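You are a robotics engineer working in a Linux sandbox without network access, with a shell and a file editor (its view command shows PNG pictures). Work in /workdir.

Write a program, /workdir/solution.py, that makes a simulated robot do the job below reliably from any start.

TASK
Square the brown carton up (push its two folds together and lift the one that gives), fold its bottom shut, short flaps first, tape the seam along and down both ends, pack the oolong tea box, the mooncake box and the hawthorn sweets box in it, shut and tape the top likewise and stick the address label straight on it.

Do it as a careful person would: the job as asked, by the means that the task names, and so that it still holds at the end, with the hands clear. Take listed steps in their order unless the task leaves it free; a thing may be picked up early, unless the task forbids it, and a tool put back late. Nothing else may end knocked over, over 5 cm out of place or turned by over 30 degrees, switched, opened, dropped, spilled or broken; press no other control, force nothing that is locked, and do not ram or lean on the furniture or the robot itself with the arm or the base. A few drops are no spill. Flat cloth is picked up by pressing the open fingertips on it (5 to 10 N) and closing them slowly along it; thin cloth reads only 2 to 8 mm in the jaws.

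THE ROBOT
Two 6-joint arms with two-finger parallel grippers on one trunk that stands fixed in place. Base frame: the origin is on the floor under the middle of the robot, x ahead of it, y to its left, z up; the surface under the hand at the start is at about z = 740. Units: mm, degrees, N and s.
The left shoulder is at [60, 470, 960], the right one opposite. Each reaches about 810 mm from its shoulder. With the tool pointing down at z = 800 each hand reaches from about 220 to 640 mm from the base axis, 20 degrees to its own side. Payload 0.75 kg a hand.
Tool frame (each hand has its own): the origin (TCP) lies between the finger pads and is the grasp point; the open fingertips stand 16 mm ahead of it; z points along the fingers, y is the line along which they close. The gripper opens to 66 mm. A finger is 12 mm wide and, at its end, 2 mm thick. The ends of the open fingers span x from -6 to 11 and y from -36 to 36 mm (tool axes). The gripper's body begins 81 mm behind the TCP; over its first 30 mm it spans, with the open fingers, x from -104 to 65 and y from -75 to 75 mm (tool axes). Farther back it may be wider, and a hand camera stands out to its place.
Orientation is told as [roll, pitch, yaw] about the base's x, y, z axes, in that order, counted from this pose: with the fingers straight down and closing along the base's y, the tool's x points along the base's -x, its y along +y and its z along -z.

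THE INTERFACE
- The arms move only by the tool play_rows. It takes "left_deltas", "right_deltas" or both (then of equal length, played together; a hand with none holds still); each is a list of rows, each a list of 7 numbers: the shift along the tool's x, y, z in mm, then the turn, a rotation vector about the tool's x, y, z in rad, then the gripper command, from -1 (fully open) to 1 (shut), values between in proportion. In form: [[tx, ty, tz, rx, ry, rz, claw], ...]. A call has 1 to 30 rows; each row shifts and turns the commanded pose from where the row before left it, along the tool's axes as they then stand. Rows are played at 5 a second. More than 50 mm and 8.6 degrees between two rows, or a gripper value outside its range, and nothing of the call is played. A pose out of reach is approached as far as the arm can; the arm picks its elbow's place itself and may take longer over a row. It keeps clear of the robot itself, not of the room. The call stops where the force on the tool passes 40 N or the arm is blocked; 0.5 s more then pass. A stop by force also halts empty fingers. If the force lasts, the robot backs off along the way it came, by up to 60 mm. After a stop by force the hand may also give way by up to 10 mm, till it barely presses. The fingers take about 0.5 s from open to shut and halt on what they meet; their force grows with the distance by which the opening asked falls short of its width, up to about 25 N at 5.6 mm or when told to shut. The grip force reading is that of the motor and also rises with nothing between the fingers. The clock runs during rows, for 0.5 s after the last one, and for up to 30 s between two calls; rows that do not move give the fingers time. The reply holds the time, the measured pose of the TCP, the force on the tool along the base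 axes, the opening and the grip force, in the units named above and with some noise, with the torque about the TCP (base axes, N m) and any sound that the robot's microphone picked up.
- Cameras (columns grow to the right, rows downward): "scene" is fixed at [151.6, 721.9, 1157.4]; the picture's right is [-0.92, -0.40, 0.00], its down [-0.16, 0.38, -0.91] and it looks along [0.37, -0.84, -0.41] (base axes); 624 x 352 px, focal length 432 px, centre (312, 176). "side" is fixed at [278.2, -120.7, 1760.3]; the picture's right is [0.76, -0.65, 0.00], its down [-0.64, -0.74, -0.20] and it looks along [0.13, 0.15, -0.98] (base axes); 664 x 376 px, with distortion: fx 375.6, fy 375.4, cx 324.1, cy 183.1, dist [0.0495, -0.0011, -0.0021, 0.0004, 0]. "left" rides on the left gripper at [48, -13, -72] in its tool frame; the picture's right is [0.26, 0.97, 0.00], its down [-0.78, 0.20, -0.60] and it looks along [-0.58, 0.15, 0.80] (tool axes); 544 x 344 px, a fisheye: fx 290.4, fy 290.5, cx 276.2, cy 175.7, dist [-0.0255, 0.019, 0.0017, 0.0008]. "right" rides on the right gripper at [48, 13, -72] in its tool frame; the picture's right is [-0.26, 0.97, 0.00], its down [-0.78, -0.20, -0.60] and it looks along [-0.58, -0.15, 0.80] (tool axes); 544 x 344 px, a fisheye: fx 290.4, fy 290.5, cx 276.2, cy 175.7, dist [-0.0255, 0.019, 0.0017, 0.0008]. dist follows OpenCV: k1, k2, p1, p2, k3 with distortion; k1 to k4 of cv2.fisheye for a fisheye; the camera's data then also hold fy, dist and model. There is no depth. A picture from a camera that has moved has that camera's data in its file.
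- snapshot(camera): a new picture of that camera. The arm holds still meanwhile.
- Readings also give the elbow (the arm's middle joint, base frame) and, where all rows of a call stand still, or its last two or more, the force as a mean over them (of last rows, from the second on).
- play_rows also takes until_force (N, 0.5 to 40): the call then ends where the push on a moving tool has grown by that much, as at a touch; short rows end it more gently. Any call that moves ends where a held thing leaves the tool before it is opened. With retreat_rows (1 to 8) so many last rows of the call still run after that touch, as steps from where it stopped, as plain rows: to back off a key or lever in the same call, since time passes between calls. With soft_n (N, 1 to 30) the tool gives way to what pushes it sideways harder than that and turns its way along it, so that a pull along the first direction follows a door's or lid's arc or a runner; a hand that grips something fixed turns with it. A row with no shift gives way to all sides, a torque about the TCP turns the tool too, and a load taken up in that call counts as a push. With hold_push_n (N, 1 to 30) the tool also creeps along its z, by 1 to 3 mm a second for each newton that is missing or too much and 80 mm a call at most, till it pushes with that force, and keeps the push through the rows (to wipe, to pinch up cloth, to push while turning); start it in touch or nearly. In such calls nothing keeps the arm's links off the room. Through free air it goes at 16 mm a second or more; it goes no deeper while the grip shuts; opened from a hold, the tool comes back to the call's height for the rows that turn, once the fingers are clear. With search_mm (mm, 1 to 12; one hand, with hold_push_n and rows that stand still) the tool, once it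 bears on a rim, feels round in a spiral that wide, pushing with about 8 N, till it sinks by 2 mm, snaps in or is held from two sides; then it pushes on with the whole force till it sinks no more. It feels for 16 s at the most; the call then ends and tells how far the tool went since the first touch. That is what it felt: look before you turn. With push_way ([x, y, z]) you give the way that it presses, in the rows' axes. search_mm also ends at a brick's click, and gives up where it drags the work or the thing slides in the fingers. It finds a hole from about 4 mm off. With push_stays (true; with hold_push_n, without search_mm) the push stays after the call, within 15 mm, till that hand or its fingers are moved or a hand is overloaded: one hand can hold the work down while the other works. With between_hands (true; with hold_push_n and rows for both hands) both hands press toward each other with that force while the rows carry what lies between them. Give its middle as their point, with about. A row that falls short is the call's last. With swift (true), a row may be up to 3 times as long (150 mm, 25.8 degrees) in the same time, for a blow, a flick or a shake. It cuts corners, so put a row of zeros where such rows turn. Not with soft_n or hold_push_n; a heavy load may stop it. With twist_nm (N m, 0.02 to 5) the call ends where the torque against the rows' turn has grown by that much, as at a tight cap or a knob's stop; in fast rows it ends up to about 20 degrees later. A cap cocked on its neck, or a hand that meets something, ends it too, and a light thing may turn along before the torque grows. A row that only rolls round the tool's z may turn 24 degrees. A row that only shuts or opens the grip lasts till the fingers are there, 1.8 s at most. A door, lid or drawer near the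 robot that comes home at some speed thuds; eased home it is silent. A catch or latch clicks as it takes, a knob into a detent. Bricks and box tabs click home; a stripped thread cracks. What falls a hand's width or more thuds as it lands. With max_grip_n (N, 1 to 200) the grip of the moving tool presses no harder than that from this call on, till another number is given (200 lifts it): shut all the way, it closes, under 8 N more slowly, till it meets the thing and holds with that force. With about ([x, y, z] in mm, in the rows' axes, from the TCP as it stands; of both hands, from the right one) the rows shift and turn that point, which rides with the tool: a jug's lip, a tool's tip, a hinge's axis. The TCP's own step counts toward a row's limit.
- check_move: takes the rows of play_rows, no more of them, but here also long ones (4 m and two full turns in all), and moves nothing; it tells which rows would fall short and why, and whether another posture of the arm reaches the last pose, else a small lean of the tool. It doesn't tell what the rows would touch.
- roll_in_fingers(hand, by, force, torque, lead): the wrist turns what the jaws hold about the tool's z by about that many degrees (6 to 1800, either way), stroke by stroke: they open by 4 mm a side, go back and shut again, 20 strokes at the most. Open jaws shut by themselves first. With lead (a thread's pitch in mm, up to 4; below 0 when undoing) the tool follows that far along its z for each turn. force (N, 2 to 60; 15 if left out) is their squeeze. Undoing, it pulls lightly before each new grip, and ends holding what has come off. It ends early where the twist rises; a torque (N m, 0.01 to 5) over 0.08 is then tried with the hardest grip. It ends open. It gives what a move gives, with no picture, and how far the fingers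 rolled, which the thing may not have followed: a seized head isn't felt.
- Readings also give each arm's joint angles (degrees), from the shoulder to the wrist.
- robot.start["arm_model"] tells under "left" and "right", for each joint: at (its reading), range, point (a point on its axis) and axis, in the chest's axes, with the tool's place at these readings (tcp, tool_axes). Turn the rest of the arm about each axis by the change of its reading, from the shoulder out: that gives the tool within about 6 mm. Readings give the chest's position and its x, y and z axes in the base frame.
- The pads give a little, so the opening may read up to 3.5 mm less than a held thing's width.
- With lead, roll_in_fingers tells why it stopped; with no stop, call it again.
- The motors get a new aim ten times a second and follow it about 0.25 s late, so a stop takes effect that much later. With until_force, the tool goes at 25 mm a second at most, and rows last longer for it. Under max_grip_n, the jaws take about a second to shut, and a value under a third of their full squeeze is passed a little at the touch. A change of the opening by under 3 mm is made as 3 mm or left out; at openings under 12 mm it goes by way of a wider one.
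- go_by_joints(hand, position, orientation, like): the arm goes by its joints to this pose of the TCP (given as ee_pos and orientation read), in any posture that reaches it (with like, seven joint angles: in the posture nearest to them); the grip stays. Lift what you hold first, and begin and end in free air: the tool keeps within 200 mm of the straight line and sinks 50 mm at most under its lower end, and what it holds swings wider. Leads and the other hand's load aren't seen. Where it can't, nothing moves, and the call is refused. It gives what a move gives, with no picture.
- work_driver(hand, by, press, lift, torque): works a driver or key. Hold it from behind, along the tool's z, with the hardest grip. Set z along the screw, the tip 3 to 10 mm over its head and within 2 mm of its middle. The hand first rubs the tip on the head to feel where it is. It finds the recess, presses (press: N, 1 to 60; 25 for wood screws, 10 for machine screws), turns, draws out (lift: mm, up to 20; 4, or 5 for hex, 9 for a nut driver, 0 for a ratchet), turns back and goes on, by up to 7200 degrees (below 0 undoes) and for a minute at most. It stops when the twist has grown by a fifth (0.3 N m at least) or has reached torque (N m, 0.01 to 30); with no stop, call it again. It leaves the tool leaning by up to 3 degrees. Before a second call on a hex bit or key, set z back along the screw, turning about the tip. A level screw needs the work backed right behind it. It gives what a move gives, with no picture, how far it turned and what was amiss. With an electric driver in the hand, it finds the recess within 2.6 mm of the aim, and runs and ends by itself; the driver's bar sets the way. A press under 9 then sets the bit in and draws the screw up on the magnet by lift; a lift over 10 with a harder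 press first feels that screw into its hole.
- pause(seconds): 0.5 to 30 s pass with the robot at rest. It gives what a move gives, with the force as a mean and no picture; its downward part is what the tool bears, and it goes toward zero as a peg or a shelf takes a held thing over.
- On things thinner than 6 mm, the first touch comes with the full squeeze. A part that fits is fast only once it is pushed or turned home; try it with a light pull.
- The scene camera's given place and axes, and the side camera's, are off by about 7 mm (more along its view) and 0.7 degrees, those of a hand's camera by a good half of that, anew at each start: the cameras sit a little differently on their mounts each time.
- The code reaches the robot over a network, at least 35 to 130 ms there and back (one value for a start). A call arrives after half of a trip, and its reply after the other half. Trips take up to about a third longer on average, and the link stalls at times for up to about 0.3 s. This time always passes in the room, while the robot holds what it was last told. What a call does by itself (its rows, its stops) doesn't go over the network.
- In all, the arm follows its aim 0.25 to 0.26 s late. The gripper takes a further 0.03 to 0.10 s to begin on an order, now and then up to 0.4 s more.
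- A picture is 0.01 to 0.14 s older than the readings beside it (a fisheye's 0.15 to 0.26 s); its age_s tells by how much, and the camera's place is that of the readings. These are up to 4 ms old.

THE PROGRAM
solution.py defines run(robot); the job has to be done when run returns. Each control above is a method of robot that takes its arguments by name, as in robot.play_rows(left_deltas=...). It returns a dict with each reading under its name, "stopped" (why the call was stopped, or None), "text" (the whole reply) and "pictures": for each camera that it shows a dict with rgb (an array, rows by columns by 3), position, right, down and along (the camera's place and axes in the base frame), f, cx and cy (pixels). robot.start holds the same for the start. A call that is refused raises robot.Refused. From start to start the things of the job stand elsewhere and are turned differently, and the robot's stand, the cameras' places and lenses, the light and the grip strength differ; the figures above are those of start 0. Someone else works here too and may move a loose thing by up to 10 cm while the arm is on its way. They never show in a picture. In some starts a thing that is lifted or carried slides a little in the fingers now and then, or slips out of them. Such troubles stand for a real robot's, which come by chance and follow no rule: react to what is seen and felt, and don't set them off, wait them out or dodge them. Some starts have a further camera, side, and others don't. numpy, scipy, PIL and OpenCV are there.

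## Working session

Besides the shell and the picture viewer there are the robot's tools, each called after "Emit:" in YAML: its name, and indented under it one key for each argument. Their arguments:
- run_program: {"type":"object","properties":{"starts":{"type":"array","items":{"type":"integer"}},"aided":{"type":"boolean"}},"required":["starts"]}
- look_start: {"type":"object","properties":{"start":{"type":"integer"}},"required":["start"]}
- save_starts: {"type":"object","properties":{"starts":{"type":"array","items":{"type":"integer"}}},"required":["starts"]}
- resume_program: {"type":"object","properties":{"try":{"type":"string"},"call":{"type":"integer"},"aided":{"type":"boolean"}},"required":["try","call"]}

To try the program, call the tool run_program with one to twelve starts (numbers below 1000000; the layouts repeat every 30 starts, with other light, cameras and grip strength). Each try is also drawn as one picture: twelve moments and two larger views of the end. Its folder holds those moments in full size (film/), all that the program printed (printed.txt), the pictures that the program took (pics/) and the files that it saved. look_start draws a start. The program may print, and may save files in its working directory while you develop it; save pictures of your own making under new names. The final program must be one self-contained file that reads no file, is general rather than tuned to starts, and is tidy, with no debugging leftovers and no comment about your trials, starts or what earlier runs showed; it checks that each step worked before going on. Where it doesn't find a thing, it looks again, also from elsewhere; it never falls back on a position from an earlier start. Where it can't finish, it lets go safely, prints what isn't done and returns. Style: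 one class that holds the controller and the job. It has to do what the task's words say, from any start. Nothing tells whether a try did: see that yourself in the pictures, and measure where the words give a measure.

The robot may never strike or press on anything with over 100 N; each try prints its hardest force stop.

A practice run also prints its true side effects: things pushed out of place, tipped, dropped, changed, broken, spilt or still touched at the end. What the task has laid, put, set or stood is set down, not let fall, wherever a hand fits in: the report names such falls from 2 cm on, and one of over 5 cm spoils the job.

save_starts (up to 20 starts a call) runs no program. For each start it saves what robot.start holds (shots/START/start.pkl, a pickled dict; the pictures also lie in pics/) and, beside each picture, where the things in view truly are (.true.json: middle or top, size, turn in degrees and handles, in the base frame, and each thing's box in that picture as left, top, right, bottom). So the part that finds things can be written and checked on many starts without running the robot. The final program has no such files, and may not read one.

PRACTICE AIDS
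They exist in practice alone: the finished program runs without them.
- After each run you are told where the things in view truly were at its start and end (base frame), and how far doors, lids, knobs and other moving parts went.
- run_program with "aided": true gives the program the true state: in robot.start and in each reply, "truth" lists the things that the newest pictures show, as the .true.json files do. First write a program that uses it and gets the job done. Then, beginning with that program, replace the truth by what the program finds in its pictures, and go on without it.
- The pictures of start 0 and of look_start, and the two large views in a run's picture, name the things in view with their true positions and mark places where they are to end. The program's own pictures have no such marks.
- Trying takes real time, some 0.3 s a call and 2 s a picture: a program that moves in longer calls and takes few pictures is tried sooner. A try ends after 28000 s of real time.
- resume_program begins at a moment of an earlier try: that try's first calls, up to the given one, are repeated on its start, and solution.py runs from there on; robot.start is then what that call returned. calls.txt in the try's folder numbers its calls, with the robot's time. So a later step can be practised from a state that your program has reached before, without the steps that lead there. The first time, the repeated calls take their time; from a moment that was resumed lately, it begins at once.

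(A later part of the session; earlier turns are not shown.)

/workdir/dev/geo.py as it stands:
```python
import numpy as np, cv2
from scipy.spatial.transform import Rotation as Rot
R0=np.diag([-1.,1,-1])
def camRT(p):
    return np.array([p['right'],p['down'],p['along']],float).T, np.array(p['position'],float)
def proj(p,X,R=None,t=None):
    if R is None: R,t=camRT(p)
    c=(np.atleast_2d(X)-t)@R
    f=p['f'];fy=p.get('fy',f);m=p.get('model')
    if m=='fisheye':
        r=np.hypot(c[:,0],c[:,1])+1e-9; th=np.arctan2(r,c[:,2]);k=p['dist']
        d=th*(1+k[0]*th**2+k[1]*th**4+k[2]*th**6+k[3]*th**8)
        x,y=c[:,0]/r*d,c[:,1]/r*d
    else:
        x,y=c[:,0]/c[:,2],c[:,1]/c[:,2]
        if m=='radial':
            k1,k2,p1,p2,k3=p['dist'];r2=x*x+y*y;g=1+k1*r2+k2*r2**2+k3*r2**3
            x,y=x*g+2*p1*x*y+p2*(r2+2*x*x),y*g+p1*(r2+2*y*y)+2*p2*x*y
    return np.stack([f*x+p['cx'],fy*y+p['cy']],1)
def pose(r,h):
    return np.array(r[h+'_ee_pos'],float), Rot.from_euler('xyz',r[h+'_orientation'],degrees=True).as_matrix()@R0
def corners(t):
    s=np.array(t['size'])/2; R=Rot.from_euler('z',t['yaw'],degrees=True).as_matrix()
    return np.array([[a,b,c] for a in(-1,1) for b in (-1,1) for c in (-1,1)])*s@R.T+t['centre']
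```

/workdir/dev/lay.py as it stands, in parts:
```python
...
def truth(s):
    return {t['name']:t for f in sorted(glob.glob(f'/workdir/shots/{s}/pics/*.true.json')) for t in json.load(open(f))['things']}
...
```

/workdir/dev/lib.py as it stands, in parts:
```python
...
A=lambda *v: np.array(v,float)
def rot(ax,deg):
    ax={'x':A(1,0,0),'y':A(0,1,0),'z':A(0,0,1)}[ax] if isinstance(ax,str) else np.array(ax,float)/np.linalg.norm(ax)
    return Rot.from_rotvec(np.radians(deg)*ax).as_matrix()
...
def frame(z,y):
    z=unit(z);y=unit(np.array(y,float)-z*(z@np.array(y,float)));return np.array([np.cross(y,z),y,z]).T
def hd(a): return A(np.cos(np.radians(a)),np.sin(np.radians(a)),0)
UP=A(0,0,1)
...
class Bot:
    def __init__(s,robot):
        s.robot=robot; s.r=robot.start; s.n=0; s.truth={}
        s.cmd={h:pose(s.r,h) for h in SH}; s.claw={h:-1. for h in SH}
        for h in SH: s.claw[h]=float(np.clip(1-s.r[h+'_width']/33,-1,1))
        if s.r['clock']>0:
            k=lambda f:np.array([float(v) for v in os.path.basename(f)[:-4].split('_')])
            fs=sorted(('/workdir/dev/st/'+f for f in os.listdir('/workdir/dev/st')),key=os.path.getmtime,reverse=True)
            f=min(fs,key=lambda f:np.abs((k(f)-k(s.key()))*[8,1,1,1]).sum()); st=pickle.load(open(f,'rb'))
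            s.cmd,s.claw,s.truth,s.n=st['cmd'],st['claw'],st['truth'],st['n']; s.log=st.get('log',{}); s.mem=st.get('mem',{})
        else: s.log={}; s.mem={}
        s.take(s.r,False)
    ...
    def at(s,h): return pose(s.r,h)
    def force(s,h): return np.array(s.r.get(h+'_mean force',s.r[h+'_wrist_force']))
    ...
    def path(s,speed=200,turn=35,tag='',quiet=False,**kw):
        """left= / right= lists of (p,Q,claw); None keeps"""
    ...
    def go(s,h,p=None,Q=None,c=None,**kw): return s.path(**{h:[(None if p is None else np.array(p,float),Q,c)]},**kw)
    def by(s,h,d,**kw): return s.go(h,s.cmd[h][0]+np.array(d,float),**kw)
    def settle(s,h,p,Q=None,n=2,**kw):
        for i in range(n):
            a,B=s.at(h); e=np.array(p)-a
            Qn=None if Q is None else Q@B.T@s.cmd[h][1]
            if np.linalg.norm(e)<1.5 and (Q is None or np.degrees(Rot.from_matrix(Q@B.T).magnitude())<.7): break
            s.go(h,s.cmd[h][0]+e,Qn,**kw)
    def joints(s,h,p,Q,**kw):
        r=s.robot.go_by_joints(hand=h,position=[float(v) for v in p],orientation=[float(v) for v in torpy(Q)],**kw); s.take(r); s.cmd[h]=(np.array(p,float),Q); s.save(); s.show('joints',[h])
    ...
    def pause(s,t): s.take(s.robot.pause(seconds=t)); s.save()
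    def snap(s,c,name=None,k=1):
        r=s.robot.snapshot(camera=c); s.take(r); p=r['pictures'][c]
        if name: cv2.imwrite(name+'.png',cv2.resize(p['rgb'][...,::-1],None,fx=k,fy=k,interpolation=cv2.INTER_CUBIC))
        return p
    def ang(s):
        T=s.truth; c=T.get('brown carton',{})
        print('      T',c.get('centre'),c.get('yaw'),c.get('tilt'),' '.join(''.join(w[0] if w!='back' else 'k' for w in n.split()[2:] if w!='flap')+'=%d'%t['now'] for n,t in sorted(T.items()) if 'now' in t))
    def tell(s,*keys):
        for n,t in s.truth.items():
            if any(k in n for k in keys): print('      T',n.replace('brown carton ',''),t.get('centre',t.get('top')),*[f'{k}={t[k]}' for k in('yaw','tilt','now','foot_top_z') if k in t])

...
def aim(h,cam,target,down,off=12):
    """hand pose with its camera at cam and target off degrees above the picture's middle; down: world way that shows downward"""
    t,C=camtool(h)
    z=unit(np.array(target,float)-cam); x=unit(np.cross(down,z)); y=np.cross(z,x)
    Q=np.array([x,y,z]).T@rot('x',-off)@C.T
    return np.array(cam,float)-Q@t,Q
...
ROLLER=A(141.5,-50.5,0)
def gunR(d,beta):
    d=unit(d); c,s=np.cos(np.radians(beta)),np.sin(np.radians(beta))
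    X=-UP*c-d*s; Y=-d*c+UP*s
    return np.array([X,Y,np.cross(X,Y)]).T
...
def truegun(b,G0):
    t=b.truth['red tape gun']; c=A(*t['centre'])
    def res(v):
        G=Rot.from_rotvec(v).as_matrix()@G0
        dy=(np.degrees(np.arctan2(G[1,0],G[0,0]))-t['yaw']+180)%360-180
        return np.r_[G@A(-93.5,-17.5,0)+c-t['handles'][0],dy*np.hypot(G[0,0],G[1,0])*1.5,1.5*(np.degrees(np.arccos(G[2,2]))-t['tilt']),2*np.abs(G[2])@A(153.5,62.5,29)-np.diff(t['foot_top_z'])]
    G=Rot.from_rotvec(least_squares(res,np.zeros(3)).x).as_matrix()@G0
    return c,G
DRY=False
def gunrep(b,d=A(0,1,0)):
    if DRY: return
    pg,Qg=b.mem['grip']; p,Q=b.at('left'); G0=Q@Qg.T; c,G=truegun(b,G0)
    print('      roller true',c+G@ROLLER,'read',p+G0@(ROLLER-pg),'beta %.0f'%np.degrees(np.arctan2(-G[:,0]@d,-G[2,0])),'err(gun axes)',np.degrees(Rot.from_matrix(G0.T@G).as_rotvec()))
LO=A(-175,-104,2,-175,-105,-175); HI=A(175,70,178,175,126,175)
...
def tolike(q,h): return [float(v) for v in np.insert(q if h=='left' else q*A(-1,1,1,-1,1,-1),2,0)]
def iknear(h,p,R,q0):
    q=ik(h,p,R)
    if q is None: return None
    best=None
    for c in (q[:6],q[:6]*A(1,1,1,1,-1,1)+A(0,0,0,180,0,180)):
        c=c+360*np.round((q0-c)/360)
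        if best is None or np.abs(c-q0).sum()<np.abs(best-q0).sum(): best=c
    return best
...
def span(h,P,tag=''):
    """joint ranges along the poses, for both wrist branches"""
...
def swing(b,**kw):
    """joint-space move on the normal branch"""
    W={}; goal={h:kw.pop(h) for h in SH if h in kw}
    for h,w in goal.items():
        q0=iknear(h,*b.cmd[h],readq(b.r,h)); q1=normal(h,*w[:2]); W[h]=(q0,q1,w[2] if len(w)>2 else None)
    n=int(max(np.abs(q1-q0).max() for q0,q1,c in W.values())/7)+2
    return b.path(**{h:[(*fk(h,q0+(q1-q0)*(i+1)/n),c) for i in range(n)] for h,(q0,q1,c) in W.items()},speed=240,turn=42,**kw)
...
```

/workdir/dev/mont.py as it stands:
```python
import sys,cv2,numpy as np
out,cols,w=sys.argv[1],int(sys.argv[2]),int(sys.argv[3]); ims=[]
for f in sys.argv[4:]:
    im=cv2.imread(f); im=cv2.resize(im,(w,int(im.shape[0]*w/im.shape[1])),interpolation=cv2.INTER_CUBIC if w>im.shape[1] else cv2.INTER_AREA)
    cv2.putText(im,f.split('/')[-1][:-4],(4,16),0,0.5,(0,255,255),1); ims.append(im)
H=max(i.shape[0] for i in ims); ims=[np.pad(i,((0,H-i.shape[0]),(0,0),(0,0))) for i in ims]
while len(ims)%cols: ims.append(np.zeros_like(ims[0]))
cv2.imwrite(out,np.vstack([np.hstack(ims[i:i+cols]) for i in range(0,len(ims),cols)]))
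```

View /workdir/v/m.png

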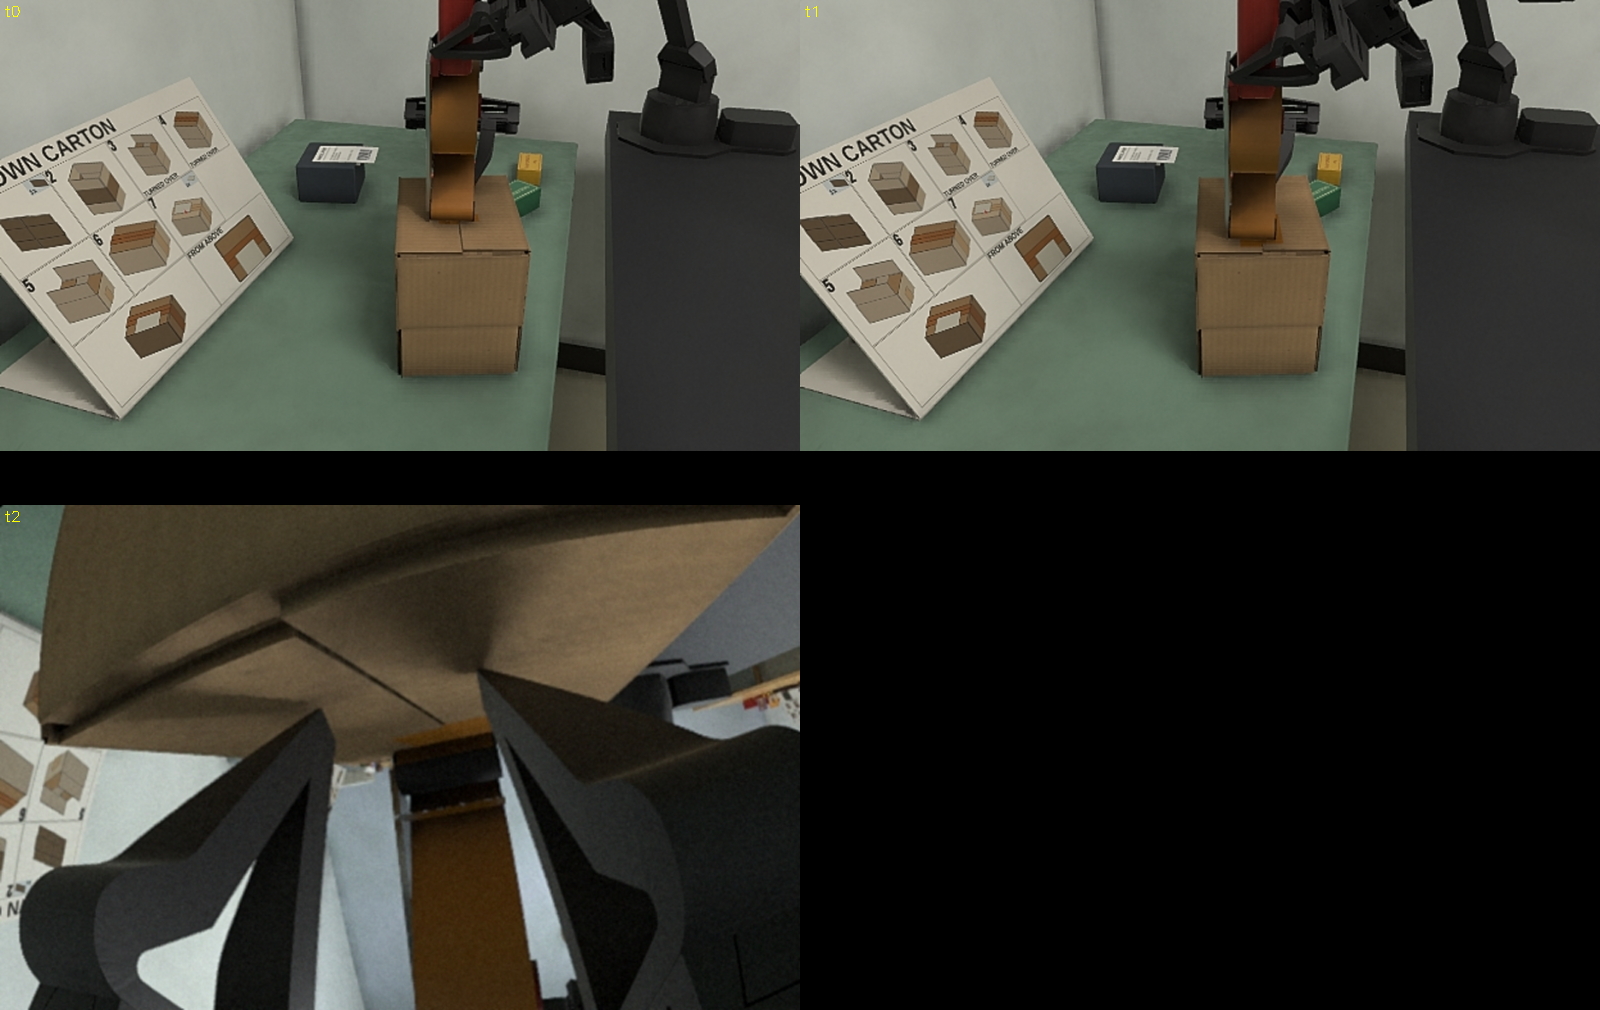

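```bash
cd /workdir
cat > solution.py <<'E'
import sys; sys.path.insert(0,'/workdir/dev')
from lib import *
def run(robot):
    b=Bot(robot); L='left'; R='right'
    C=A(369.5,76.5,915); d=hd(105); n=hd(15); pg,Qg=b.mem['grip']
    def gun(s,z,beta):
        G=gunR(d,beta); return (C+d*s+UP*z+G@(pg-ROLLER),G@Qg)
    def rep():
        if DRY: return
        p,Q=b.at(L); c,G=truegun(b,Q@Qg.T); w=c+G@ROLLER-C
        print('   roller s,n,z',A(w@d,w@n,w[2]),'beta %.0f'%np.degrees(np.arctan2(-G[:,0]@d,-G[2,0])),'F d,n,z',A(b.force(L)@d,b.force(L)@n,b.force(L)[2]),'w',b.r['left_width'],b.truth['brown carton']['centre'])
    for i,w in enumerate([(105,-4,25),(118,-4,45),(116,-25,65),(106,-50,70),(106,-70,70),(106,-70,50),(106,-70,30),(106,-70,15),(150,-70,15),(180,0,15)]):
        b.path(left=[gun(*w)],speed=50,quiet=True); print(w,end=''); rep()
        if i in(2,4,6,8,9): b.snap('scene',f't{i}',1.3)
    b.by(R,UP*90,speed=60,quiet=True); b.pause(3); b.ang(); b.snap('scene','t10',1.3)
E
python3 dev/dry.py 7 84
```

```text
(105, -4, 25)(118, -4, 45)(116, -25, 65)(106, -50, 70)(106, -70, 70)(106, -70, 50)(106, -70, 30)(106, -70, 15)(150, -70, 15)(180, 0, 15)dry ok
```

Emit:
resume_program:
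  try: "039_start7"
  call: 84
  aided: true

```text
start 7: the program ran to its end; ended at 204 s after 18 calls; force stops 0; side effects: pc gun is still touched; picture: runs/040_start7/film.png
truly, at the start (base frame, mm): brown carton middle [420.0, 109.0, 742.0], turned -88.0 degrees; oolong tea box middle [336.0, -268.0, 760.0], turned 60.0 degrees; brown carton inside top [375.0, 107.0, 813.0], turned -88.0 degrees; mooncake box middle [459.0, -354.0, 758.0], turned 76.0 degrees; hawthorn sweets box middle [320.0, -436.0, 756.0], turned -87.0 degrees; address label middle [651.0, -282.0, 815.0], turned -79.0 degrees; brown carton left bottom flap middle [336.0, 135.0, 748.0], turned to 0.0 degrees (shut 90.0, open 0.0); brown carton front bottom flap middle [334.0, 105.0, 742.0], turned to 0.0 degrees (shut 90.0, open 0.0); brown carton left wall middle [419.0, 139.0, 748.0], turned to 2.0 degrees (shut 90.0, open 0.0); brown carton back bottom flap middle [339.0, -35.0, 751.0], turned to 0.0 degrees (shut 90.0, open 0.0); brown carton back wall middle [426.0, -31.0, 751.0], turned to 178.0 degrees (shut 90.0, open 0.0); brown carton right bottom flap middle [345.0, -65.0, 744.0], turned to -0.0 degrees (shut 90.0, open 0.0); brown carton left top flap middle [501.0, 142.0, 748.0], turned to 0.0 degrees (shut 90.0, open 0.0); brown carton front top flap middle [506.0, 112.0, 742.0], turned to 0.0 degrees (shut 90.0, open 0.0); brown carton right wall middle [427.0, -62.0, 744.0], turned to 2.0 degrees (shut 90.0, open 0.0); brown carton back top flap middle [512.0, -28.0, 751.0], turned to 0.0 degrees (shut 90.0, open 0.0)
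truly, at the end (base frame, mm): brown carton middle [303.0, 51.0, 861.0], turned -76.0 degrees; oolong tea box middle [336.0, -268.0, 760.0], turned 60.0 degrees; brown carton inside top [373.0, 68.0, 906.0], turned -76.0 degrees; mooncake box middle [459.0, -354.0, 758.0], turned 76.0 degrees; hawthorn sweets box middle [320.0, -436.0, 756.0], turned -87.0 degrees; address label middle [651.0, -282.0, 815.0], turned -79.0 degrees; brown carton right bottom flap middle [386.0, 6.0, 908.0], turned to 90.0 degrees (shut 90.0, open 0.0); red tape gun middle [326.0, 246.0, 1060.0], turned -43.0 degrees; brown carton front bottom flap middle [338.0, 59.0, 912.0], turned to 90.3 degrees (shut 90.0, open 0.0); brown carton back bottom flap middle [406.0, 83.0, 912.0], turned to 90.3 degrees (shut 90.0, open 0.0); brown carton right wall middle [396.0, -28.0, 861.0], turned to 92.5 degrees (shut 90.0, open 0.0); brown carton left bottom flap middle [358.0, 136.0, 908.0], turned to 90.0 degrees (shut 90.0, open 0.0); brown carton back wall middle [441.0, 91.0, 861.0], turned to 87.5 degrees (shut 90.0, open 0.0); brown carton left wall middle [348.0, 170.0, 861.0], turned to 92.5 degrees (shut 90.0, open 0.0); brown carton right top flap middle [396.0, -28.0, 779.0], turned to 0.0 degrees (shut 90.0, open 0.0); brown carton front top flap middle [303.0, 51.0, 775.0], turned to 0.8 degrees (shut 90.0, open 0.0)
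truly, parts that move: brown carton left bottom flap turns from 90 (shut) to 0 (open) degrees: 0 at the start, 0 to 90.2 on the way, 90 at the end; brown carton front bottom flap turns from 90 (shut) to 0 (open) degrees: 0 at the start, 0 to 90.4 on the way, 90.3 at the end; brown carton left wall turns from 90 (shut) to 0 (open) degrees: 2 at the start, 2 to 92.6 on the way, 92.5 at the end; brown carton back bottom flap turns from 90 (shut) to 0 (open) degrees: 0 at the start, 0 to 90.4 on the way, 90.3 at the end; brown carton back wall turns from 90 (shut) to 0 (open) degrees: 178 at the start, 87.4 to 178 on the way, 87.5 at the end; brown carton right bottom flap turns from 90 (shut) to 0 (open) degrees: -0 at the start, -0 to 90.4 on the way, 90 at the end; brown carton left top flap turns from 90 (shut) to 0 (open) degrees: 0 at the start, 0 to 0 on the way, -0 at the end; brown carton front top flap turns from 90 (shut) to 0 (open) degrees: 0 at the start, 0 to 2.6 on the way, 0.8 at the end
      !! ['heard: rip']
(105, -4, 25)   roller s,n,z [86.2  0.5 10.1] beta 32 F d,n,z [-3.9  2.1  4.6] w 22.7 [301.0, 55.0, 861.0]
(118, -4, 45)   roller s,n,z [131.4   0.3 -13.1] beta 42 F d,n,z [-3.9 -0.6 -2.3] w 21.8 [301.0, 55.0, 861.0]
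(116, -25, 65)   roller s,n,z [124.5   4.8 -31. ] beta 63 F d,n,z [-3.3  1.  -3.7] w 21.8 [301.0, 55.0, 861.0]
(106, -50, 70)   roller s,n,z [116.8   9.1 -53.5] beta 68 F d,n,z [ 3.1 -0.7  0.2] w 21.8 [301.0, 55.0, 861.0]
      !! ["left hand out of reach, approached as far as the arm can: row 2 (row 2: the arm would meet the robot's body; short by 6.0 mm and 0.0 degrees)"]
(106, -70, 70)   roller s,n,z [116.   11.1 -66.9] beta 68 F d,n,z [0.5 0.3 0.7] w 21.8 [301.0, 55.0, 861.0]
(106, -70, 50)   roller s,n,z [124.5   4.9 -77.5] beta 47 F d,n,z [-0.8 -0.  -7.6] w 21.8 [301.0, 55.0, 861.0]
(106, -70, 30)   roller s,n,z [133.7   5.8 -66.4] beta 26 F d,n,z [11.8  0.8 -0.7] w 21.8 [302.0, 55.0, 861.0]
(106, -70, 15)   roller s,n,z [148.6   6.2 -51.7] beta 7 F d,n,z [12.3  1.   8.3] w 23.0 [303.0, 51.0, 861.0]
      !! ['heard: snap']
(150, -70, 15)   roller s,n,z [170.2  16.5 -70.6] beta 9 F d,n,z [-4.8 -0.9 -4.3] w 22.7 [303.0, 51.0, 861.0]
(180, 0, 15)   roller s,n,z [204.2  11.6  -5.3] beta 9 F d,n,z [-0.   0.4 -6.5] w 22.4 [303.0, 51.0, 861.0]
      T [303.0, 51.0, 861.0] -76.0 90 kb=90 kt=0 kw=87 fb=90 ft=0 lb=90 lt=0 lw=92 rb=90 rt=0 rw=92
```

```bash
cd /workdir; python3 dev/mont.py v/m.png 2 800 runs/040_start7/t{2,4,6,8,9,10}.png
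```

```text
(no output)
```

View /workdir/v/m.png

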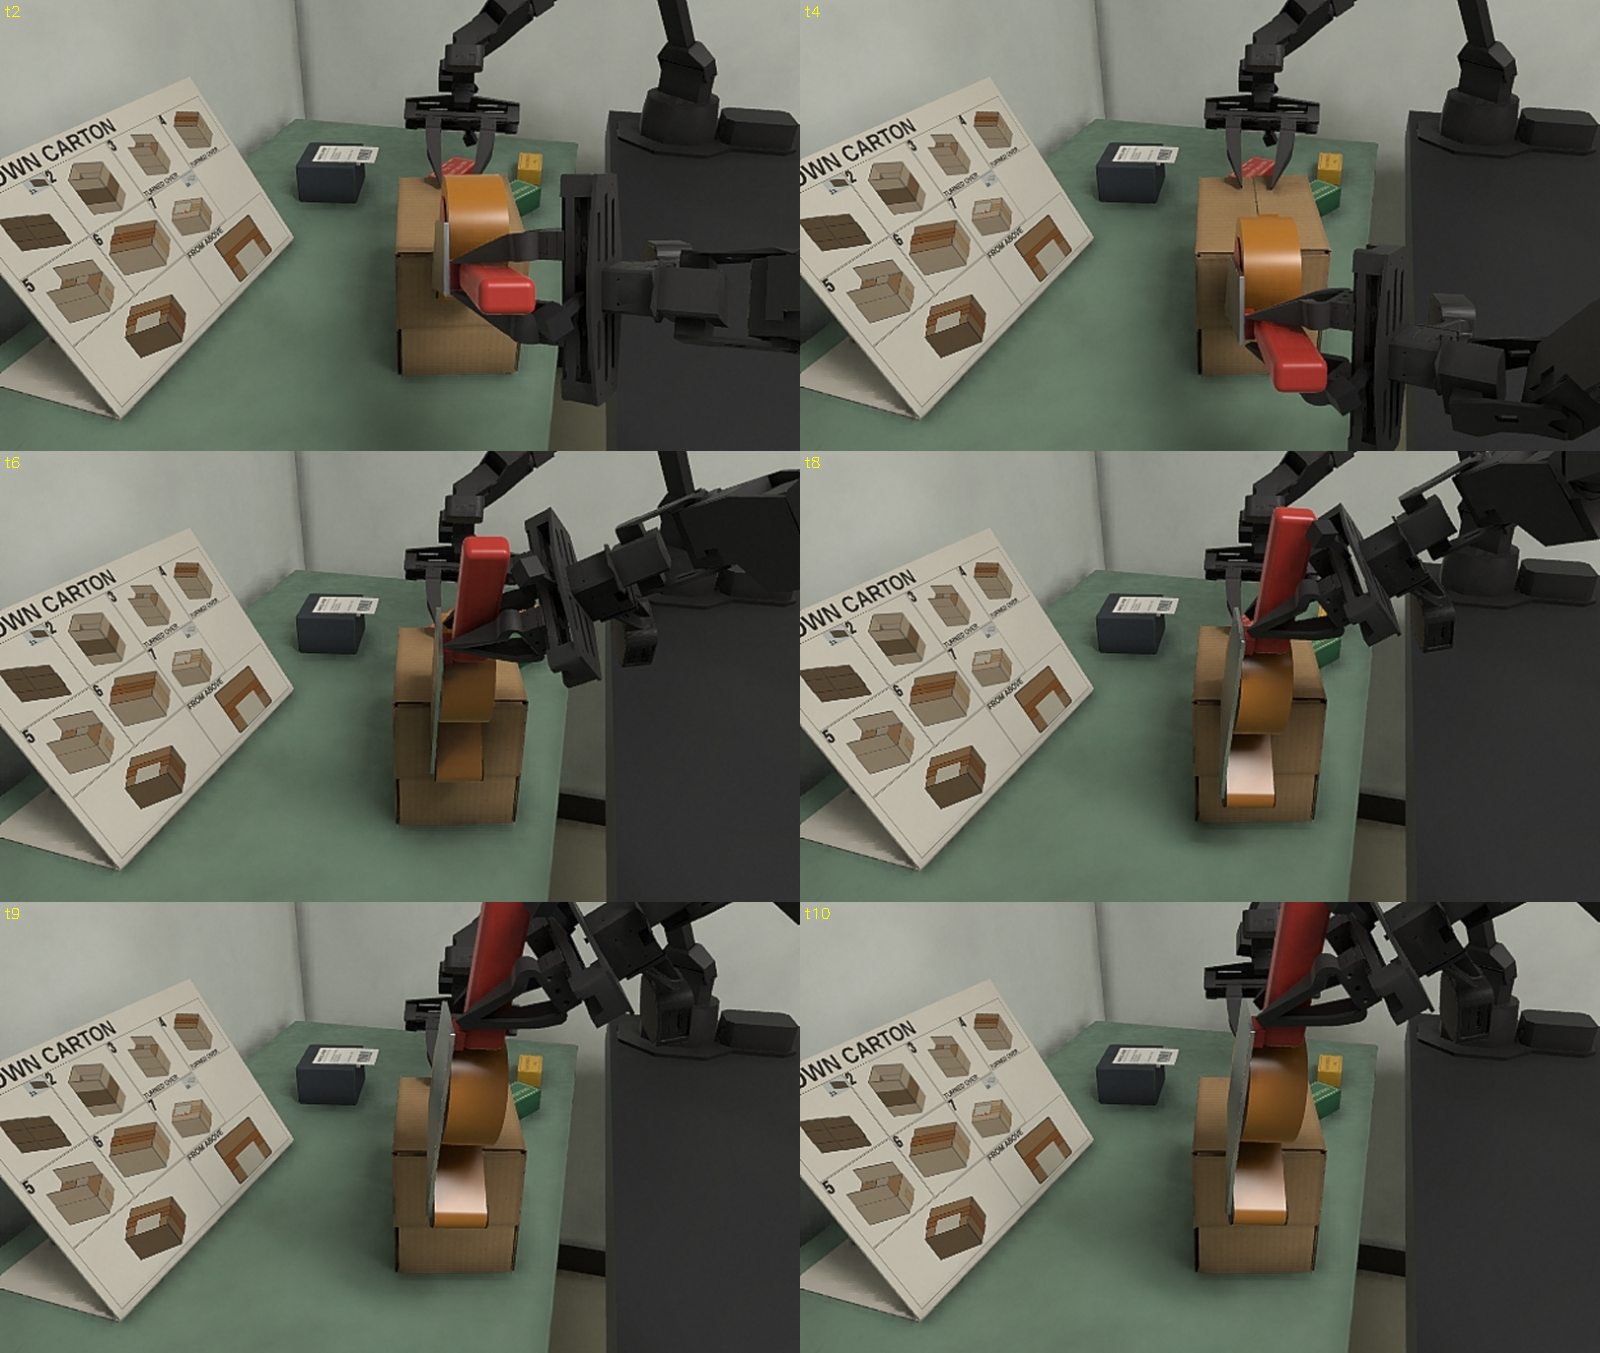

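```bash
cd /workdir; tail -3 runs/040_start7/calls.txt; cat > solution.py <<'E'
import sys; sys.path.insert(0,'/workdir/dev')
from lib import *
def run(robot):
    b=Bot(robot); L='left'; R='right'
    b.by(L,A(170,60,60),speed=150,quiet=True); b.pause(.5); b.snap('scene','t0',2)
    C=A(372,72,915)
    swing(b,right=aim(R,C+A(-60,-60,170),C,A(0,1,0)),quiet=True); b.pause(.5); b.snap(R,'t1',2)
    print(b.r['text'][-600:]); print([t for t in b.truth.values() if 'tape' in t['name'] or 'inside' in t['name']])
E
python3 dev/dry.py 7 101 | tail -1
```

```text
100 200.1 s play_rows
101 203.7 s pause
102 203.7 s snapshotTraceback (most recent call last):
  File "/workdir/dev/dry.py", line 35, in <module>
    os.chdir('/tmp'); runpy.run_path('/workdir/solution.py')['run'](Fake(int(sys.argv[1]),st)); print('dry ok')
                      ~~~~~~~~~~~~~~~~~~~~~~~~~~~~~~~~~~~~~~~~~~~~~^^^^^^^^^^^^^^^^^^^^^^^^^^^
  File "/workdir/solution.py", line 7, in run
    swing(b,right=aim(R,C+A(-60,-60,170),C,A(0,1,0)),quiet=True); b.pause(.5); b.snap(R,'t1',2)
    ~~~~~^^^^^^^^^^^^^^^^^^^^^^^^^^^^^^^^^^^^^^^^^^^^^^^^^^^^^^^
  File "/workdir/dev/lib.py", line 207, in swing
    q0=iknear(h,*b.cmd[h],readq(b.r,h)); q1=normal(h,*w[:2]); W[h]=(q0,q1,w[2] if len(w)>2 else None)
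                                            ~~~~~~^^^^^^^^^^
  File "/workdir/dev/lib.py", line 200, in normal
    q=ik(h,p,Q)[:6]
      ~~~~~~~~~^^^^
TypeError: 'NoneType' object is not subscriptable
```

Emit:
resume_program:
  try: "040_start7"
  call: 103
  aided: true

```text
refused: call: 1 to 102 in that try
```

```bash
cd /workdir; cat > solution.py <<'E'
import sys; sys.path.insert(0,'/workdir/dev')
from lib import *
def run(robot):
    b=Bot(robot); L='left'; R='right'
    b.by(L,A(170,60,60),speed=150,quiet=True); b.pause(.5); b.snap('scene','t0',2)
    b.by(R,A(0,20,60),quiet=True); b.pause(.5); b.snap(R,'t1',2)
    print([t for t in b.truth.values() if 'tape' in t['name'] or 'inside' in t['name']])
E
python3 dev/dry.py 7 101 | tail -1
```

```text
dry ok
```

Emit:
resume_program:
  try: "040_start7"
  call: 101
  aided: true

```text
start 7: the program ran to its end; ended at 209 s after 6 calls; force stops 0; side effects: pc gun is still touched; picture: runs/041_start7/film.png
truly, at the start (base frame, mm): brown carton middle [420.0, 109.0, 742.0], turned -88.0 degrees; oolong tea box middle [336.0, -268.0, 760.0], turned 60.0 degrees; brown carton inside top [375.0, 107.0, 813.0], turned -88.0 degrees; mooncake box middle [459.0, -354.0, 758.0], turned 76.0 degrees; hawthorn sweets box middle [320.0, -436.0, 756.0], turned -87.0 degrees; address label middle [651.0, -282.0, 815.0], turned -79.0 degrees; brown carton left bottom flap middle [336.0, 135.0, 748.0], turned to 0.0 degrees (shut 90.0, open 0.0); brown carton front bottom flap middle [334.0, 105.0, 742.0], turned to 0.0 degrees (shut 90.0, open 0.0); brown carton left wall middle [419.0, 139.0, 748.0], turned to 2.0 degrees (shut 90.0, open 0.0); brown carton back bottom flap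 middle [339.0, -35.0, 751.0], turned to 0.0 degrees (shut 90.0, open 0.0); brown carton back wall middle [426.0, -31.0, 751.0], turned to 178.0 degrees (shut 90.0, open 0.0); brown carton right bottom flap middle [345.0, -65.0, 744.0], turned to -0.0 degrees (shut 90.0, open 0.0); brown carton left top flap middle [501.0, 142.0, 748.0], turned to 0.0 degrees (shut 90.0, open 0.0); brown carton front top flap middle [506.0, 112.0, 742.0], turned to 0.0 degrees (shut 90.0, open 0.0); brown carton right wall middle [427.0, -62.0, 744.0], turned to 2.0 degrees (shut 90.0, open 0.0); brown carton back top flap middle [512.0, -28.0, 751.0], turned to 0.0 degrees (shut 90.0, open 0.0)
truly, at the end (base frame, mm): brown carton middle [303.0, 51.0, 861.0], turned -76.0 degrees; oolong tea box middle [336.0, -268.0, 760.0], turned 60.0 degrees; brown carton inside top [373.0, 68.0, 906.0], turned -76.0 degrees; mooncake box middle [459.0, -354.0, 758.0], turned 76.0 degrees; hawthorn sweets box middle [320.0, -436.0, 756.0], turned -87.0 degrees; address label middle [651.0, -282.0, 815.0], turned -79.0 degrees; red tape gun middle [495.0, 310.0, 1125.0], turned -48.0 degrees; brown carton right bottom flap middle [386.0, 6.0, 908.0], turned to 90.0 degrees (shut 90.0, open 0.0); brown carton front bottom flap middle [338.0, 59.0, 912.0], turned to 90.3 degrees (shut 90.0, open 0.0); brown carton back bottom flap middle [406.0, 83.0, 912.0], turned to 90.3 degrees (shut 90.0, open 0.0); brown carton left bottom flap middle [358.0, 136.0, 908.0], turned to 90.0 degrees (shut 90.0, open 0.0); brown carton right wall middle [396.0, -28.0, 861.0], turned to 92.5 degrees (shut 90.0, open 0.0); brown carton back wall middle [441.0, 91.0, 861.0], turned to 87.5 degrees (shut 90.0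, open 0.0); brown carton left wall middle [348.0, 170.0, 861.0], turned to 92.5 degrees (shut 90.0, open 0.0); brown carton front top flap middle [303.0, 51.0, 775.0], turned to 0.8 degrees (shut 90.0, open 0.0); brown carton back top flap middle [441.0, 91.0, 775.0], turned to 0.7 degrees (shut 90.0, open 0.0)
truly, parts that move: brown carton left bottom flap turns from 90 (shut) to 0 (open) degrees: 0 at the start, 0 to 90.2 on the way, 90 at the end; brown carton front bottom flap turns from 90 (shut) to 0 (open) degrees: 0 at the start, 0 to 90.4 on the way, 90.3 at the end; brown carton left wall turns from 90 (shut) to 0 (open) degrees: 2 at the start, 2 to 92.6 on the way, 92.5 at the end; brown carton back bottom flap turns from 90 (shut) to 0 (open) degrees: 0 at the start, 0 to 90.4 on the way, 90.3 at the end; brown carton back wall turns from 90 (shut) to 0 (open) degrees: 178 at the start, 87.4 to 178 on the way, 87.5 at the end; brown carton right bottom flap turns from 90 (shut) to 0 (open) degrees: -0 at the start, -0 to 90.4 on the way, 90 at the end; brown carton left top flap turns from 90 (shut) to 0 (open) degrees: 0 at the start, 0 to 0 on the way, 0 at the end; brown carton front top flap turns from 90 (shut) to 0 (open) degrees: 0 at the start, 0 to 0.9 on the way, 0.8 at the end
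[{'name': 'brown carton inside', 'top': [373.0, 68.0, 906.0], 'size': [188.0, 128.0], 'yaw': -76.0}, {'name': 'red tape gun', 'centre': [495.0, 310.0, 1125.0], 'size': [307.0, 125.0, 58.0], 'yaw': -48.0, 'tilt': 95, 'foot_top_z': [960.0, 1289.0], 'handles': [[476.0, 341.0, 1212.0]]}]
```

```bash
cd /workdir; d=$(ls -d runs/*_start7 | tail -1); python3 dev/mont.py v/m.png 2 900 $d/t0.png $d/t1.png
```

```text
(no output)
```

View /workdir/v/m.png

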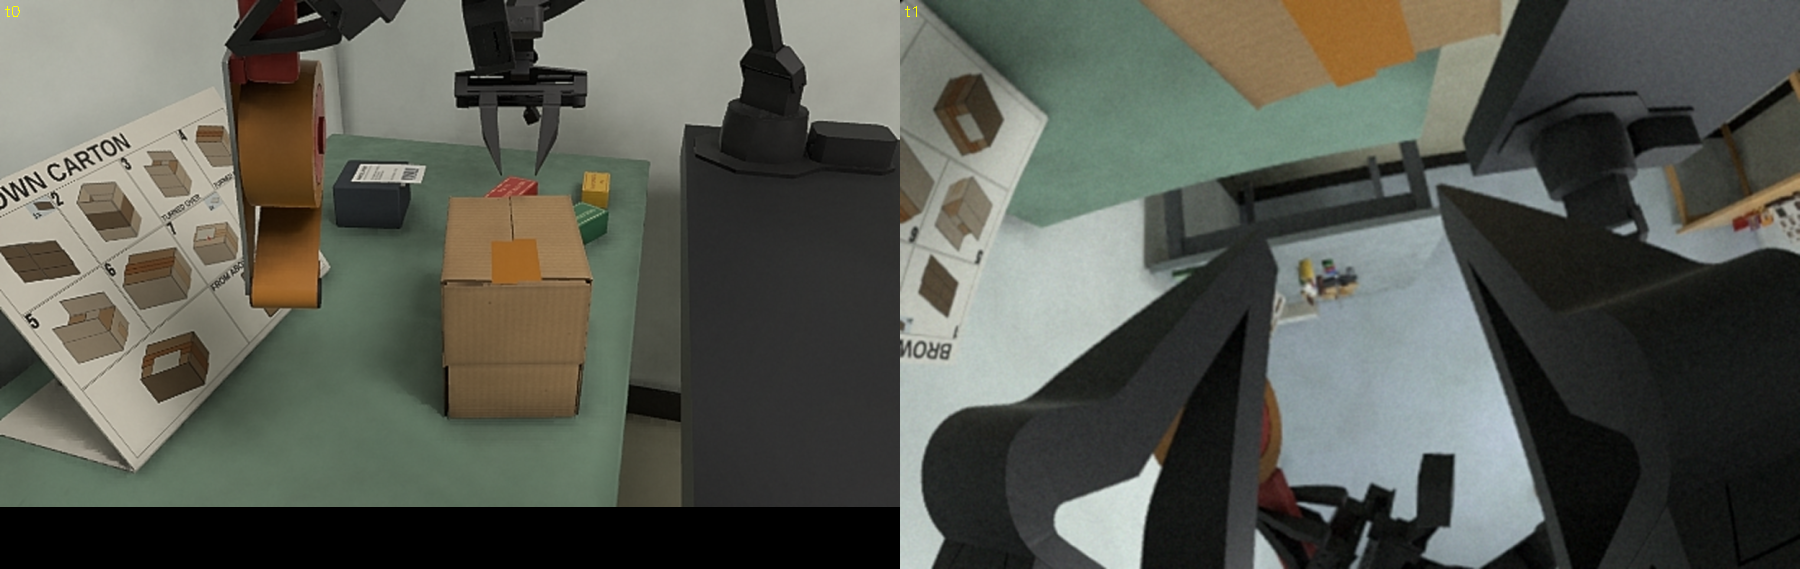

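```bash
cd /workdir
python3 dev/mont.py v/m.png 2 800 runs/004_start0/feed1.png runs/004_start0/feed2.png; python3 - <<'E'
import json,glob
for s in (0,7,13,25):
    T={t['name']:t for f in glob.glob(f'/workdir/shots/{s}/pics/*.true.json') for t in json.load(open(f))['things']}
    print(s,[ {k:v for k,v in t.items() if k!='box'} for n,t in T.items() if 'label' in n])
E
```

```text
0 [{'name': 'address label', 'centre': [519.0, -364.0, 815.0], 'size': [76.0, 114.0, 0.0], 'yaw': -120.0, 'tilt': 0, 'foot_top_z': [814.0, 816.0]}, {'name': 'label feeder', 'centre': [541.0, -377.0, 777.0], 'size': [120.0, 118.0, 75.0], 'yaw': -120.0, 'tilt': 0, 'foot_top_z': [740.0, 815.0]}]
7 [{'name': 'address label', 'centre': [651.0, -282.0, 815.0], 'size': [76.0, 114.0, 0.0], 'yaw': -79.0, 'tilt': 0, 'foot_top_z': [814.0, 816.0]}]
13 [{'name': 'address label', 'centre': [550.0, -230.0, 815.0], 'size': [76.0, 114.0, 0.0], 'yaw': -90.0, 'tilt': 0, 'foot_top_z': [814.0, 816.0]}]
25 [{'name': 'address label', 'centre': [466.0, -172.0, 815.0], 'size': [76.0, 114.0, 0.0], 'yaw': -61.0, 'tilt': 0, 'foot_top_z': [814.0, 816.0]}, {'name': 'label feeder', 'centre': [488.0, -159.0, 777.0], 'size': [120.0, 118.0, 75.0], 'yaw': -61.0, 'tilt': 0, 'foot_top_z': [740.0, 815.0]}]
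```

View /workdir/v/m.png

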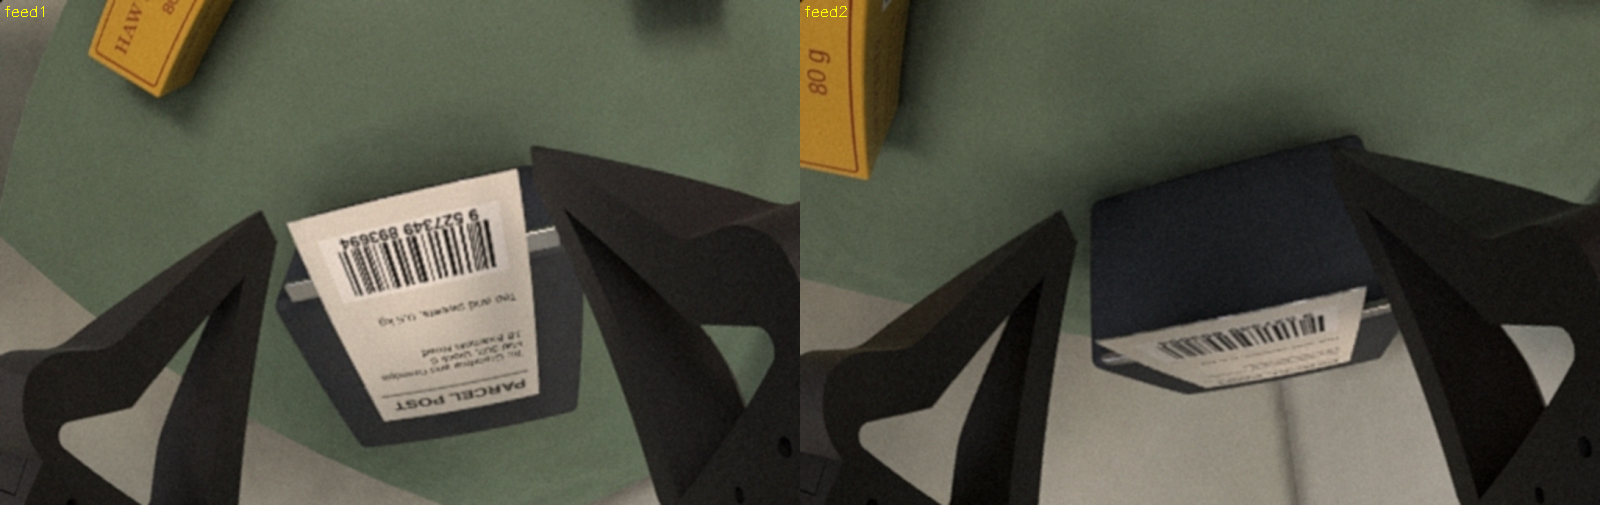

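```bash
cd /workdir; cat > solution.py <<'E'
import sys; sys.path.insert(0,'/workdir/dev')
from lib import *
def run(robot):
    b=Bot(robot); L='left'; R='right'
    def Q(a,t): return rot('z',a)@rot('y',t)@frame(A(1,0,0),SG*UP)
    c=A(651,-282,815); u=hd(11); p=c-57*u+2*u
    C=A(372.5,71,915); d=hd(104)
    for SG in (1,-1): span(R,[(p-50*u+UP*100,Q(11,25)),(p,Q(11,15)),(p-90*u+UP*200,Q(11,15)),(C-55*d+UP*20,Q(104,20))],SG)
    SG=-1
    b.go(R,A(400,-200,1050),quiet=True)
    swing(b,right=(p-50*u+UP*100,Q(11,25),0.),quiet=True)
    b.go(R,p-45*u,Q(11,15),quiet=True); b.settle(R,p-45*u+UP*4,quiet=True); b.by(R,45*u,speed=50); b.settle(R,p+UP*4); b.snap(R,'t0',1.5)
    b.go(R,c=1.); b.pause(1); b.tell('label'); b.snap(R,'t1',1.5)
    b.by(R,-40*u+UP*8,speed=40); b.tell('label'); b.snap('scene','t2',1.5)
    b.by(R,-60*u+UP*20,speed=40); b.tell('label')
    b.by(R,UP*170); b.tell('label'); b.snap(R,'t3',1.5); b.snap('scene','t4',1.5)
    b.go(R,C-55*d+UP*80,Q(104,20)); b.tell('label'); b.snap('scene','t5',1.5)
E
python3 dev/dry.py 7 105 | grep -v ' T '; tail -4 runs/041_start7/calls.txt
```

```text
1 r margin   22  -23..-39    17..37    123..86    -25..95    -27..-58   -72..-153 | min|q6| 27
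1 r margin -100  -23..-39    17..37    123..86    155..275    27..58    108..27   | min|q6| 27
-1 r margin   27  -23..-39    17..37    123..86    -25..95    -27..-58   108..27   | min|q6| 27
-1 r margin -100  -23..-39    17..37    123..86    155..275    27..58    -72..-153 | min|q6| 27
REACH right row 2 limit [-27.7  -1.4 131.7 187.1  24.5 -94.9] from [-26.   -2.3 132.4 148.2  28.3 -65.4]
104 206.8 s snapshot
105 207.8 s play_rows
106 208.9 s pause
107 208.9 s snapshot
```

```bash
cd /workdir; python3 - <<'E'
s=open('solution.py').read()
s=s.replace("    swing(b,right=(p-50*u+UP*100,Q(11,25),0.),quiet=True)\n","    w=(p-50*u+UP*100,Q(11,25)); b.joints(R,*w,like=tolike(iknear(R,*w,A(-23,17,123,-25,-27,108)),R)); b.go(R,c=0.,quiet=True)\n")
s=s.replace("    for SG in (1,-1): span","    for SG in (): span")
open('solution.py','w').write(s)
E
python3 dev/dry.py 7 106 | grep -v ' T '
```

```text
dry ok
```

Emit:
resume_program:
  try: "041_start7"
  call: 106
  aided: true

```text
start 7: the program ran to its end; ended at 233 s after 21 calls; force stops 1, the hardest at 130 N; side effects: pc label is still touched; pc gun is still touched; picture: runs/042_start7/film.png
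truly, at the start (base frame, mm): brown carton middle [420.0, 109.0, 742.0], turned -88.0 degrees; oolong tea box middle [336.0, -268.0, 760.0], turned 60.0 degrees; brown carton inside top [375.0, 107.0, 813.0], turned -88.0 degrees; mooncake box middle [459.0, -354.0, 758.0], turned 76.0 degrees; hawthorn sweets box middle [320.0, -436.0, 756.0], turned -87.0 degrees; address label middle [651.0, -282.0, 815.0], turned -79.0 degrees; brown carton left bottom flap middle [336.0, 135.0, 748.0], turned to 0.0 degrees (shut 90.0, open 0.0); brown carton front bottom flap middle [334.0, 105.0, 742.0], turned to 0.0 degrees (shut 90.0, open 0.0); brown carton left wall middle [419.0, 139.0, 748.0], turned to 2.0 degrees (shut 90.0, open 0.0); brown carton back bottom flap middle [339.0, -35.0, 751.0], turned to 0.0 degrees (shut 90.0, open 0.0); brown carton back wall middle [426.0, -31.0, 751.0], turned to 178.0 degrees (shut 90.0, open 0.0); brown carton right bottom flap middle [345.0, -65.0, 744.0], turned to -0.0 degrees (shut 90.0, open 0.0); brown carton left top flap middle [501.0, 142.0, 748.0], turned to 0.0 degrees (shut 90.0, open 0.0); brown carton front top flap middle [506.0, 112.0, 742.0], turned to 0.0 degrees (shut 90.0, open 0.0); brown carton right wall middle [427.0, -62.0, 744.0], turned to 2.0 degrees (shut 90.0, open 0.0); brown carton back top flap middle [512.0, -28.0, 751.0], turned to 0.0 degrees (shut 90.0, open 0.0)
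truly, at the end (base frame, mm): brown carton middle [303.0, 51.0, 861.0], turned -76.0 degrees; oolong tea box middle [336.0, -268.0, 760.0], turned 60.0 degrees; brown carton inside top [373.0, 68.0, 906.0], turned -76.0 degrees; mooncake box middle [409.0, -369.0, 758.0], turned 76.0 degrees; hawthorn sweets box middle [320.0, -436.0, 756.0], turned -87.0 degrees; address label middle [389.0, 59.0, 959.0], turned 11.0 degrees; brown carton right bottom flap middle [386.0, 6.0, 908.0], turned to 90.0 degrees (shut 90.0, open 0.0); red tape gun middle [496.0, 310.0, 1122.0], turned -48.0 degrees; brown carton front bottom flap middle [338.0, 59.0, 912.0], turned to 90.3 degrees (shut 90.0, open 0.0); brown carton back bottom flap middle [406.0, 83.0, 912.0], turned to 90.3 degrees (shut 90.0, open 0.0); brown carton right wall middle [396.0, -28.0, 861.0], turned to 92.5 degrees (shut 90.0, open 0.0); brown carton left bottom flap middle [358.0, 136.0, 908.0], turned to 90.0 degrees (shut 90.0, open 0.0); brown carton back wall middle [441.0, 91.0, 861.0], turned to 87.5 degrees (shut 90.0, open 0.0); brown carton left wall middle [348.0, 170.0, 861.0], turned to 92.5 degrees (shut 90.0, open 0.0); brown carton right top flap middle [396.0, -28.0, 779.0], turned to 0.0 degrees (shut 90.0, open 0.0); brown carton front top flap middle [303.0, 51.0, 775.0], turned to 0.8 degrees (shut 90.0, open 0.0)
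truly, parts that move: brown carton left bottom flap turns from 90 (shut) to 0 (open) degrees: 0 at the start, 0 to 90 on the way, 90 at the end; brown carton front bottom flap turns from 90 (shut) to 0 (open) degrees: 0 at the start, 0 to 90.3 on the way, 90.3 at the end; brown carton left wall turns from 90 (shut) to 0 (open) degrees: 2 at the start, 2 to 92.5 on the way, 92.5 at the end; brown carton back bottom flap turns from 90 (shut) to 0 (open) degrees: 0 at the start, 0 to 90.3 on the way, 90.3 at the end; brown carton back wall turns from 90 (shut) to 0 (open) degrees: 178 at the start, 87.5 to 178 on the way, 87.5 at the end; brown carton right bottom flap turns from 90 (shut) to 0 (open) degrees: -0 at the start, -0 to 90 on the way, 90 at the end; brown carton left top flap turns from 90 (shut) to 0 (open) degrees: 0 at the start, 0 to 0 on the way, 0 at the end; brown carton front top flap turns from 90 (shut) to 0 (open) degrees: 0 at the start, 0 to 0.8 on the way, 0.8 at the end
#108 joints  r 549 -303 913 | -65 -0 101 | lag 1 -1 -2 | F 1 0 2 | w 36.8
      !! ['stopped in row 3 (right hand): the force on the tool passed its limit at 130 N (the readings are from after the stop); the commanded pose is now the measured one']
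#113   r 597 -288 829 | -74 -1 101 | lag -1 3 19 | F -10 -2 17 | w 32.6
#114   r 601 -288 830 | -76 -1 101 | lag 2 8 30 | F -12 -1 26 | w 32.6
#115   r 602 -288 833 | -77 -1 102 | lag 7 13 44 | F -11 0 31 | w 32.6
#117   r 602 -287 833 | -77 -1 102 | lag 7 13 44 | F -11 0 32 | w 0.3
      T address label [654.0, -282.0, 824.0] yaw=-79.0 tilt=10 foot_top_z=[815.0, 832.0]
      T label feeder [676.0, -277.0, 777.0] yaw=-79.0 tilt=0 foot_top_z=[740.0, 815.0]
#120   r 570 -303 834 | -78 -1 101 | lag 15 5 38 | F 14 5 24 | w 0.3
      T address label [623.0, -298.0, 824.0] yaw=-80.0 tilt=10 foot_top_z=[815.0, 833.0]
      T label feeder [676.0, -277.0, 777.0] yaw=-79.0 tilt=0 foot_top_z=[740.0, 815.0]
#122   r 503 -319 830 | -75 -0 101 | lag 6 0 13 | F 9 2 11 | w 0.3
      T address label [546.0, -316.0, 798.0] yaw=-80.0 tilt=38 foot_top_z=[767.0, 829.0]
      T label feeder [676.0, -277.0, 777.0] yaw=-79.0 tilt=0 foot_top_z=[740.0, 815.0]
#123   r 491 -319 975 | -71 1 101 | lag -5 0 -11 | F 0 1 -2 | w 0.3
      T address label [540.0, -316.0, 950.0] yaw=-80.0 tilt=28 foot_top_z=[924.0, 976.0]
      T label feeder [676.0, -277.0, 777.0] yaw=-79.0 tilt=0 foot_top_z=[740.0, 815.0]
#126   r 385 12 993 | -69 -0 -166 | lag -1 -5 -2 | F -6 -4 -0 | w 0.3
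      T address label [389.0, 60.0, 960.0] yaw=11.0 tilt=36 foot_top_z=[929.0, 991.0]
      T label feeder [676.0, -277.0, 777.0] yaw=-79.0 tilt=0 foot_top_z=[740.0, 815.0]
```

```bash
cd /workdir; d=$(ls -d runs/*_start7 | tail -1); python3 dev/mont.py v/m.png 2 750 $d/t?.png
```

```text
(no output)
```

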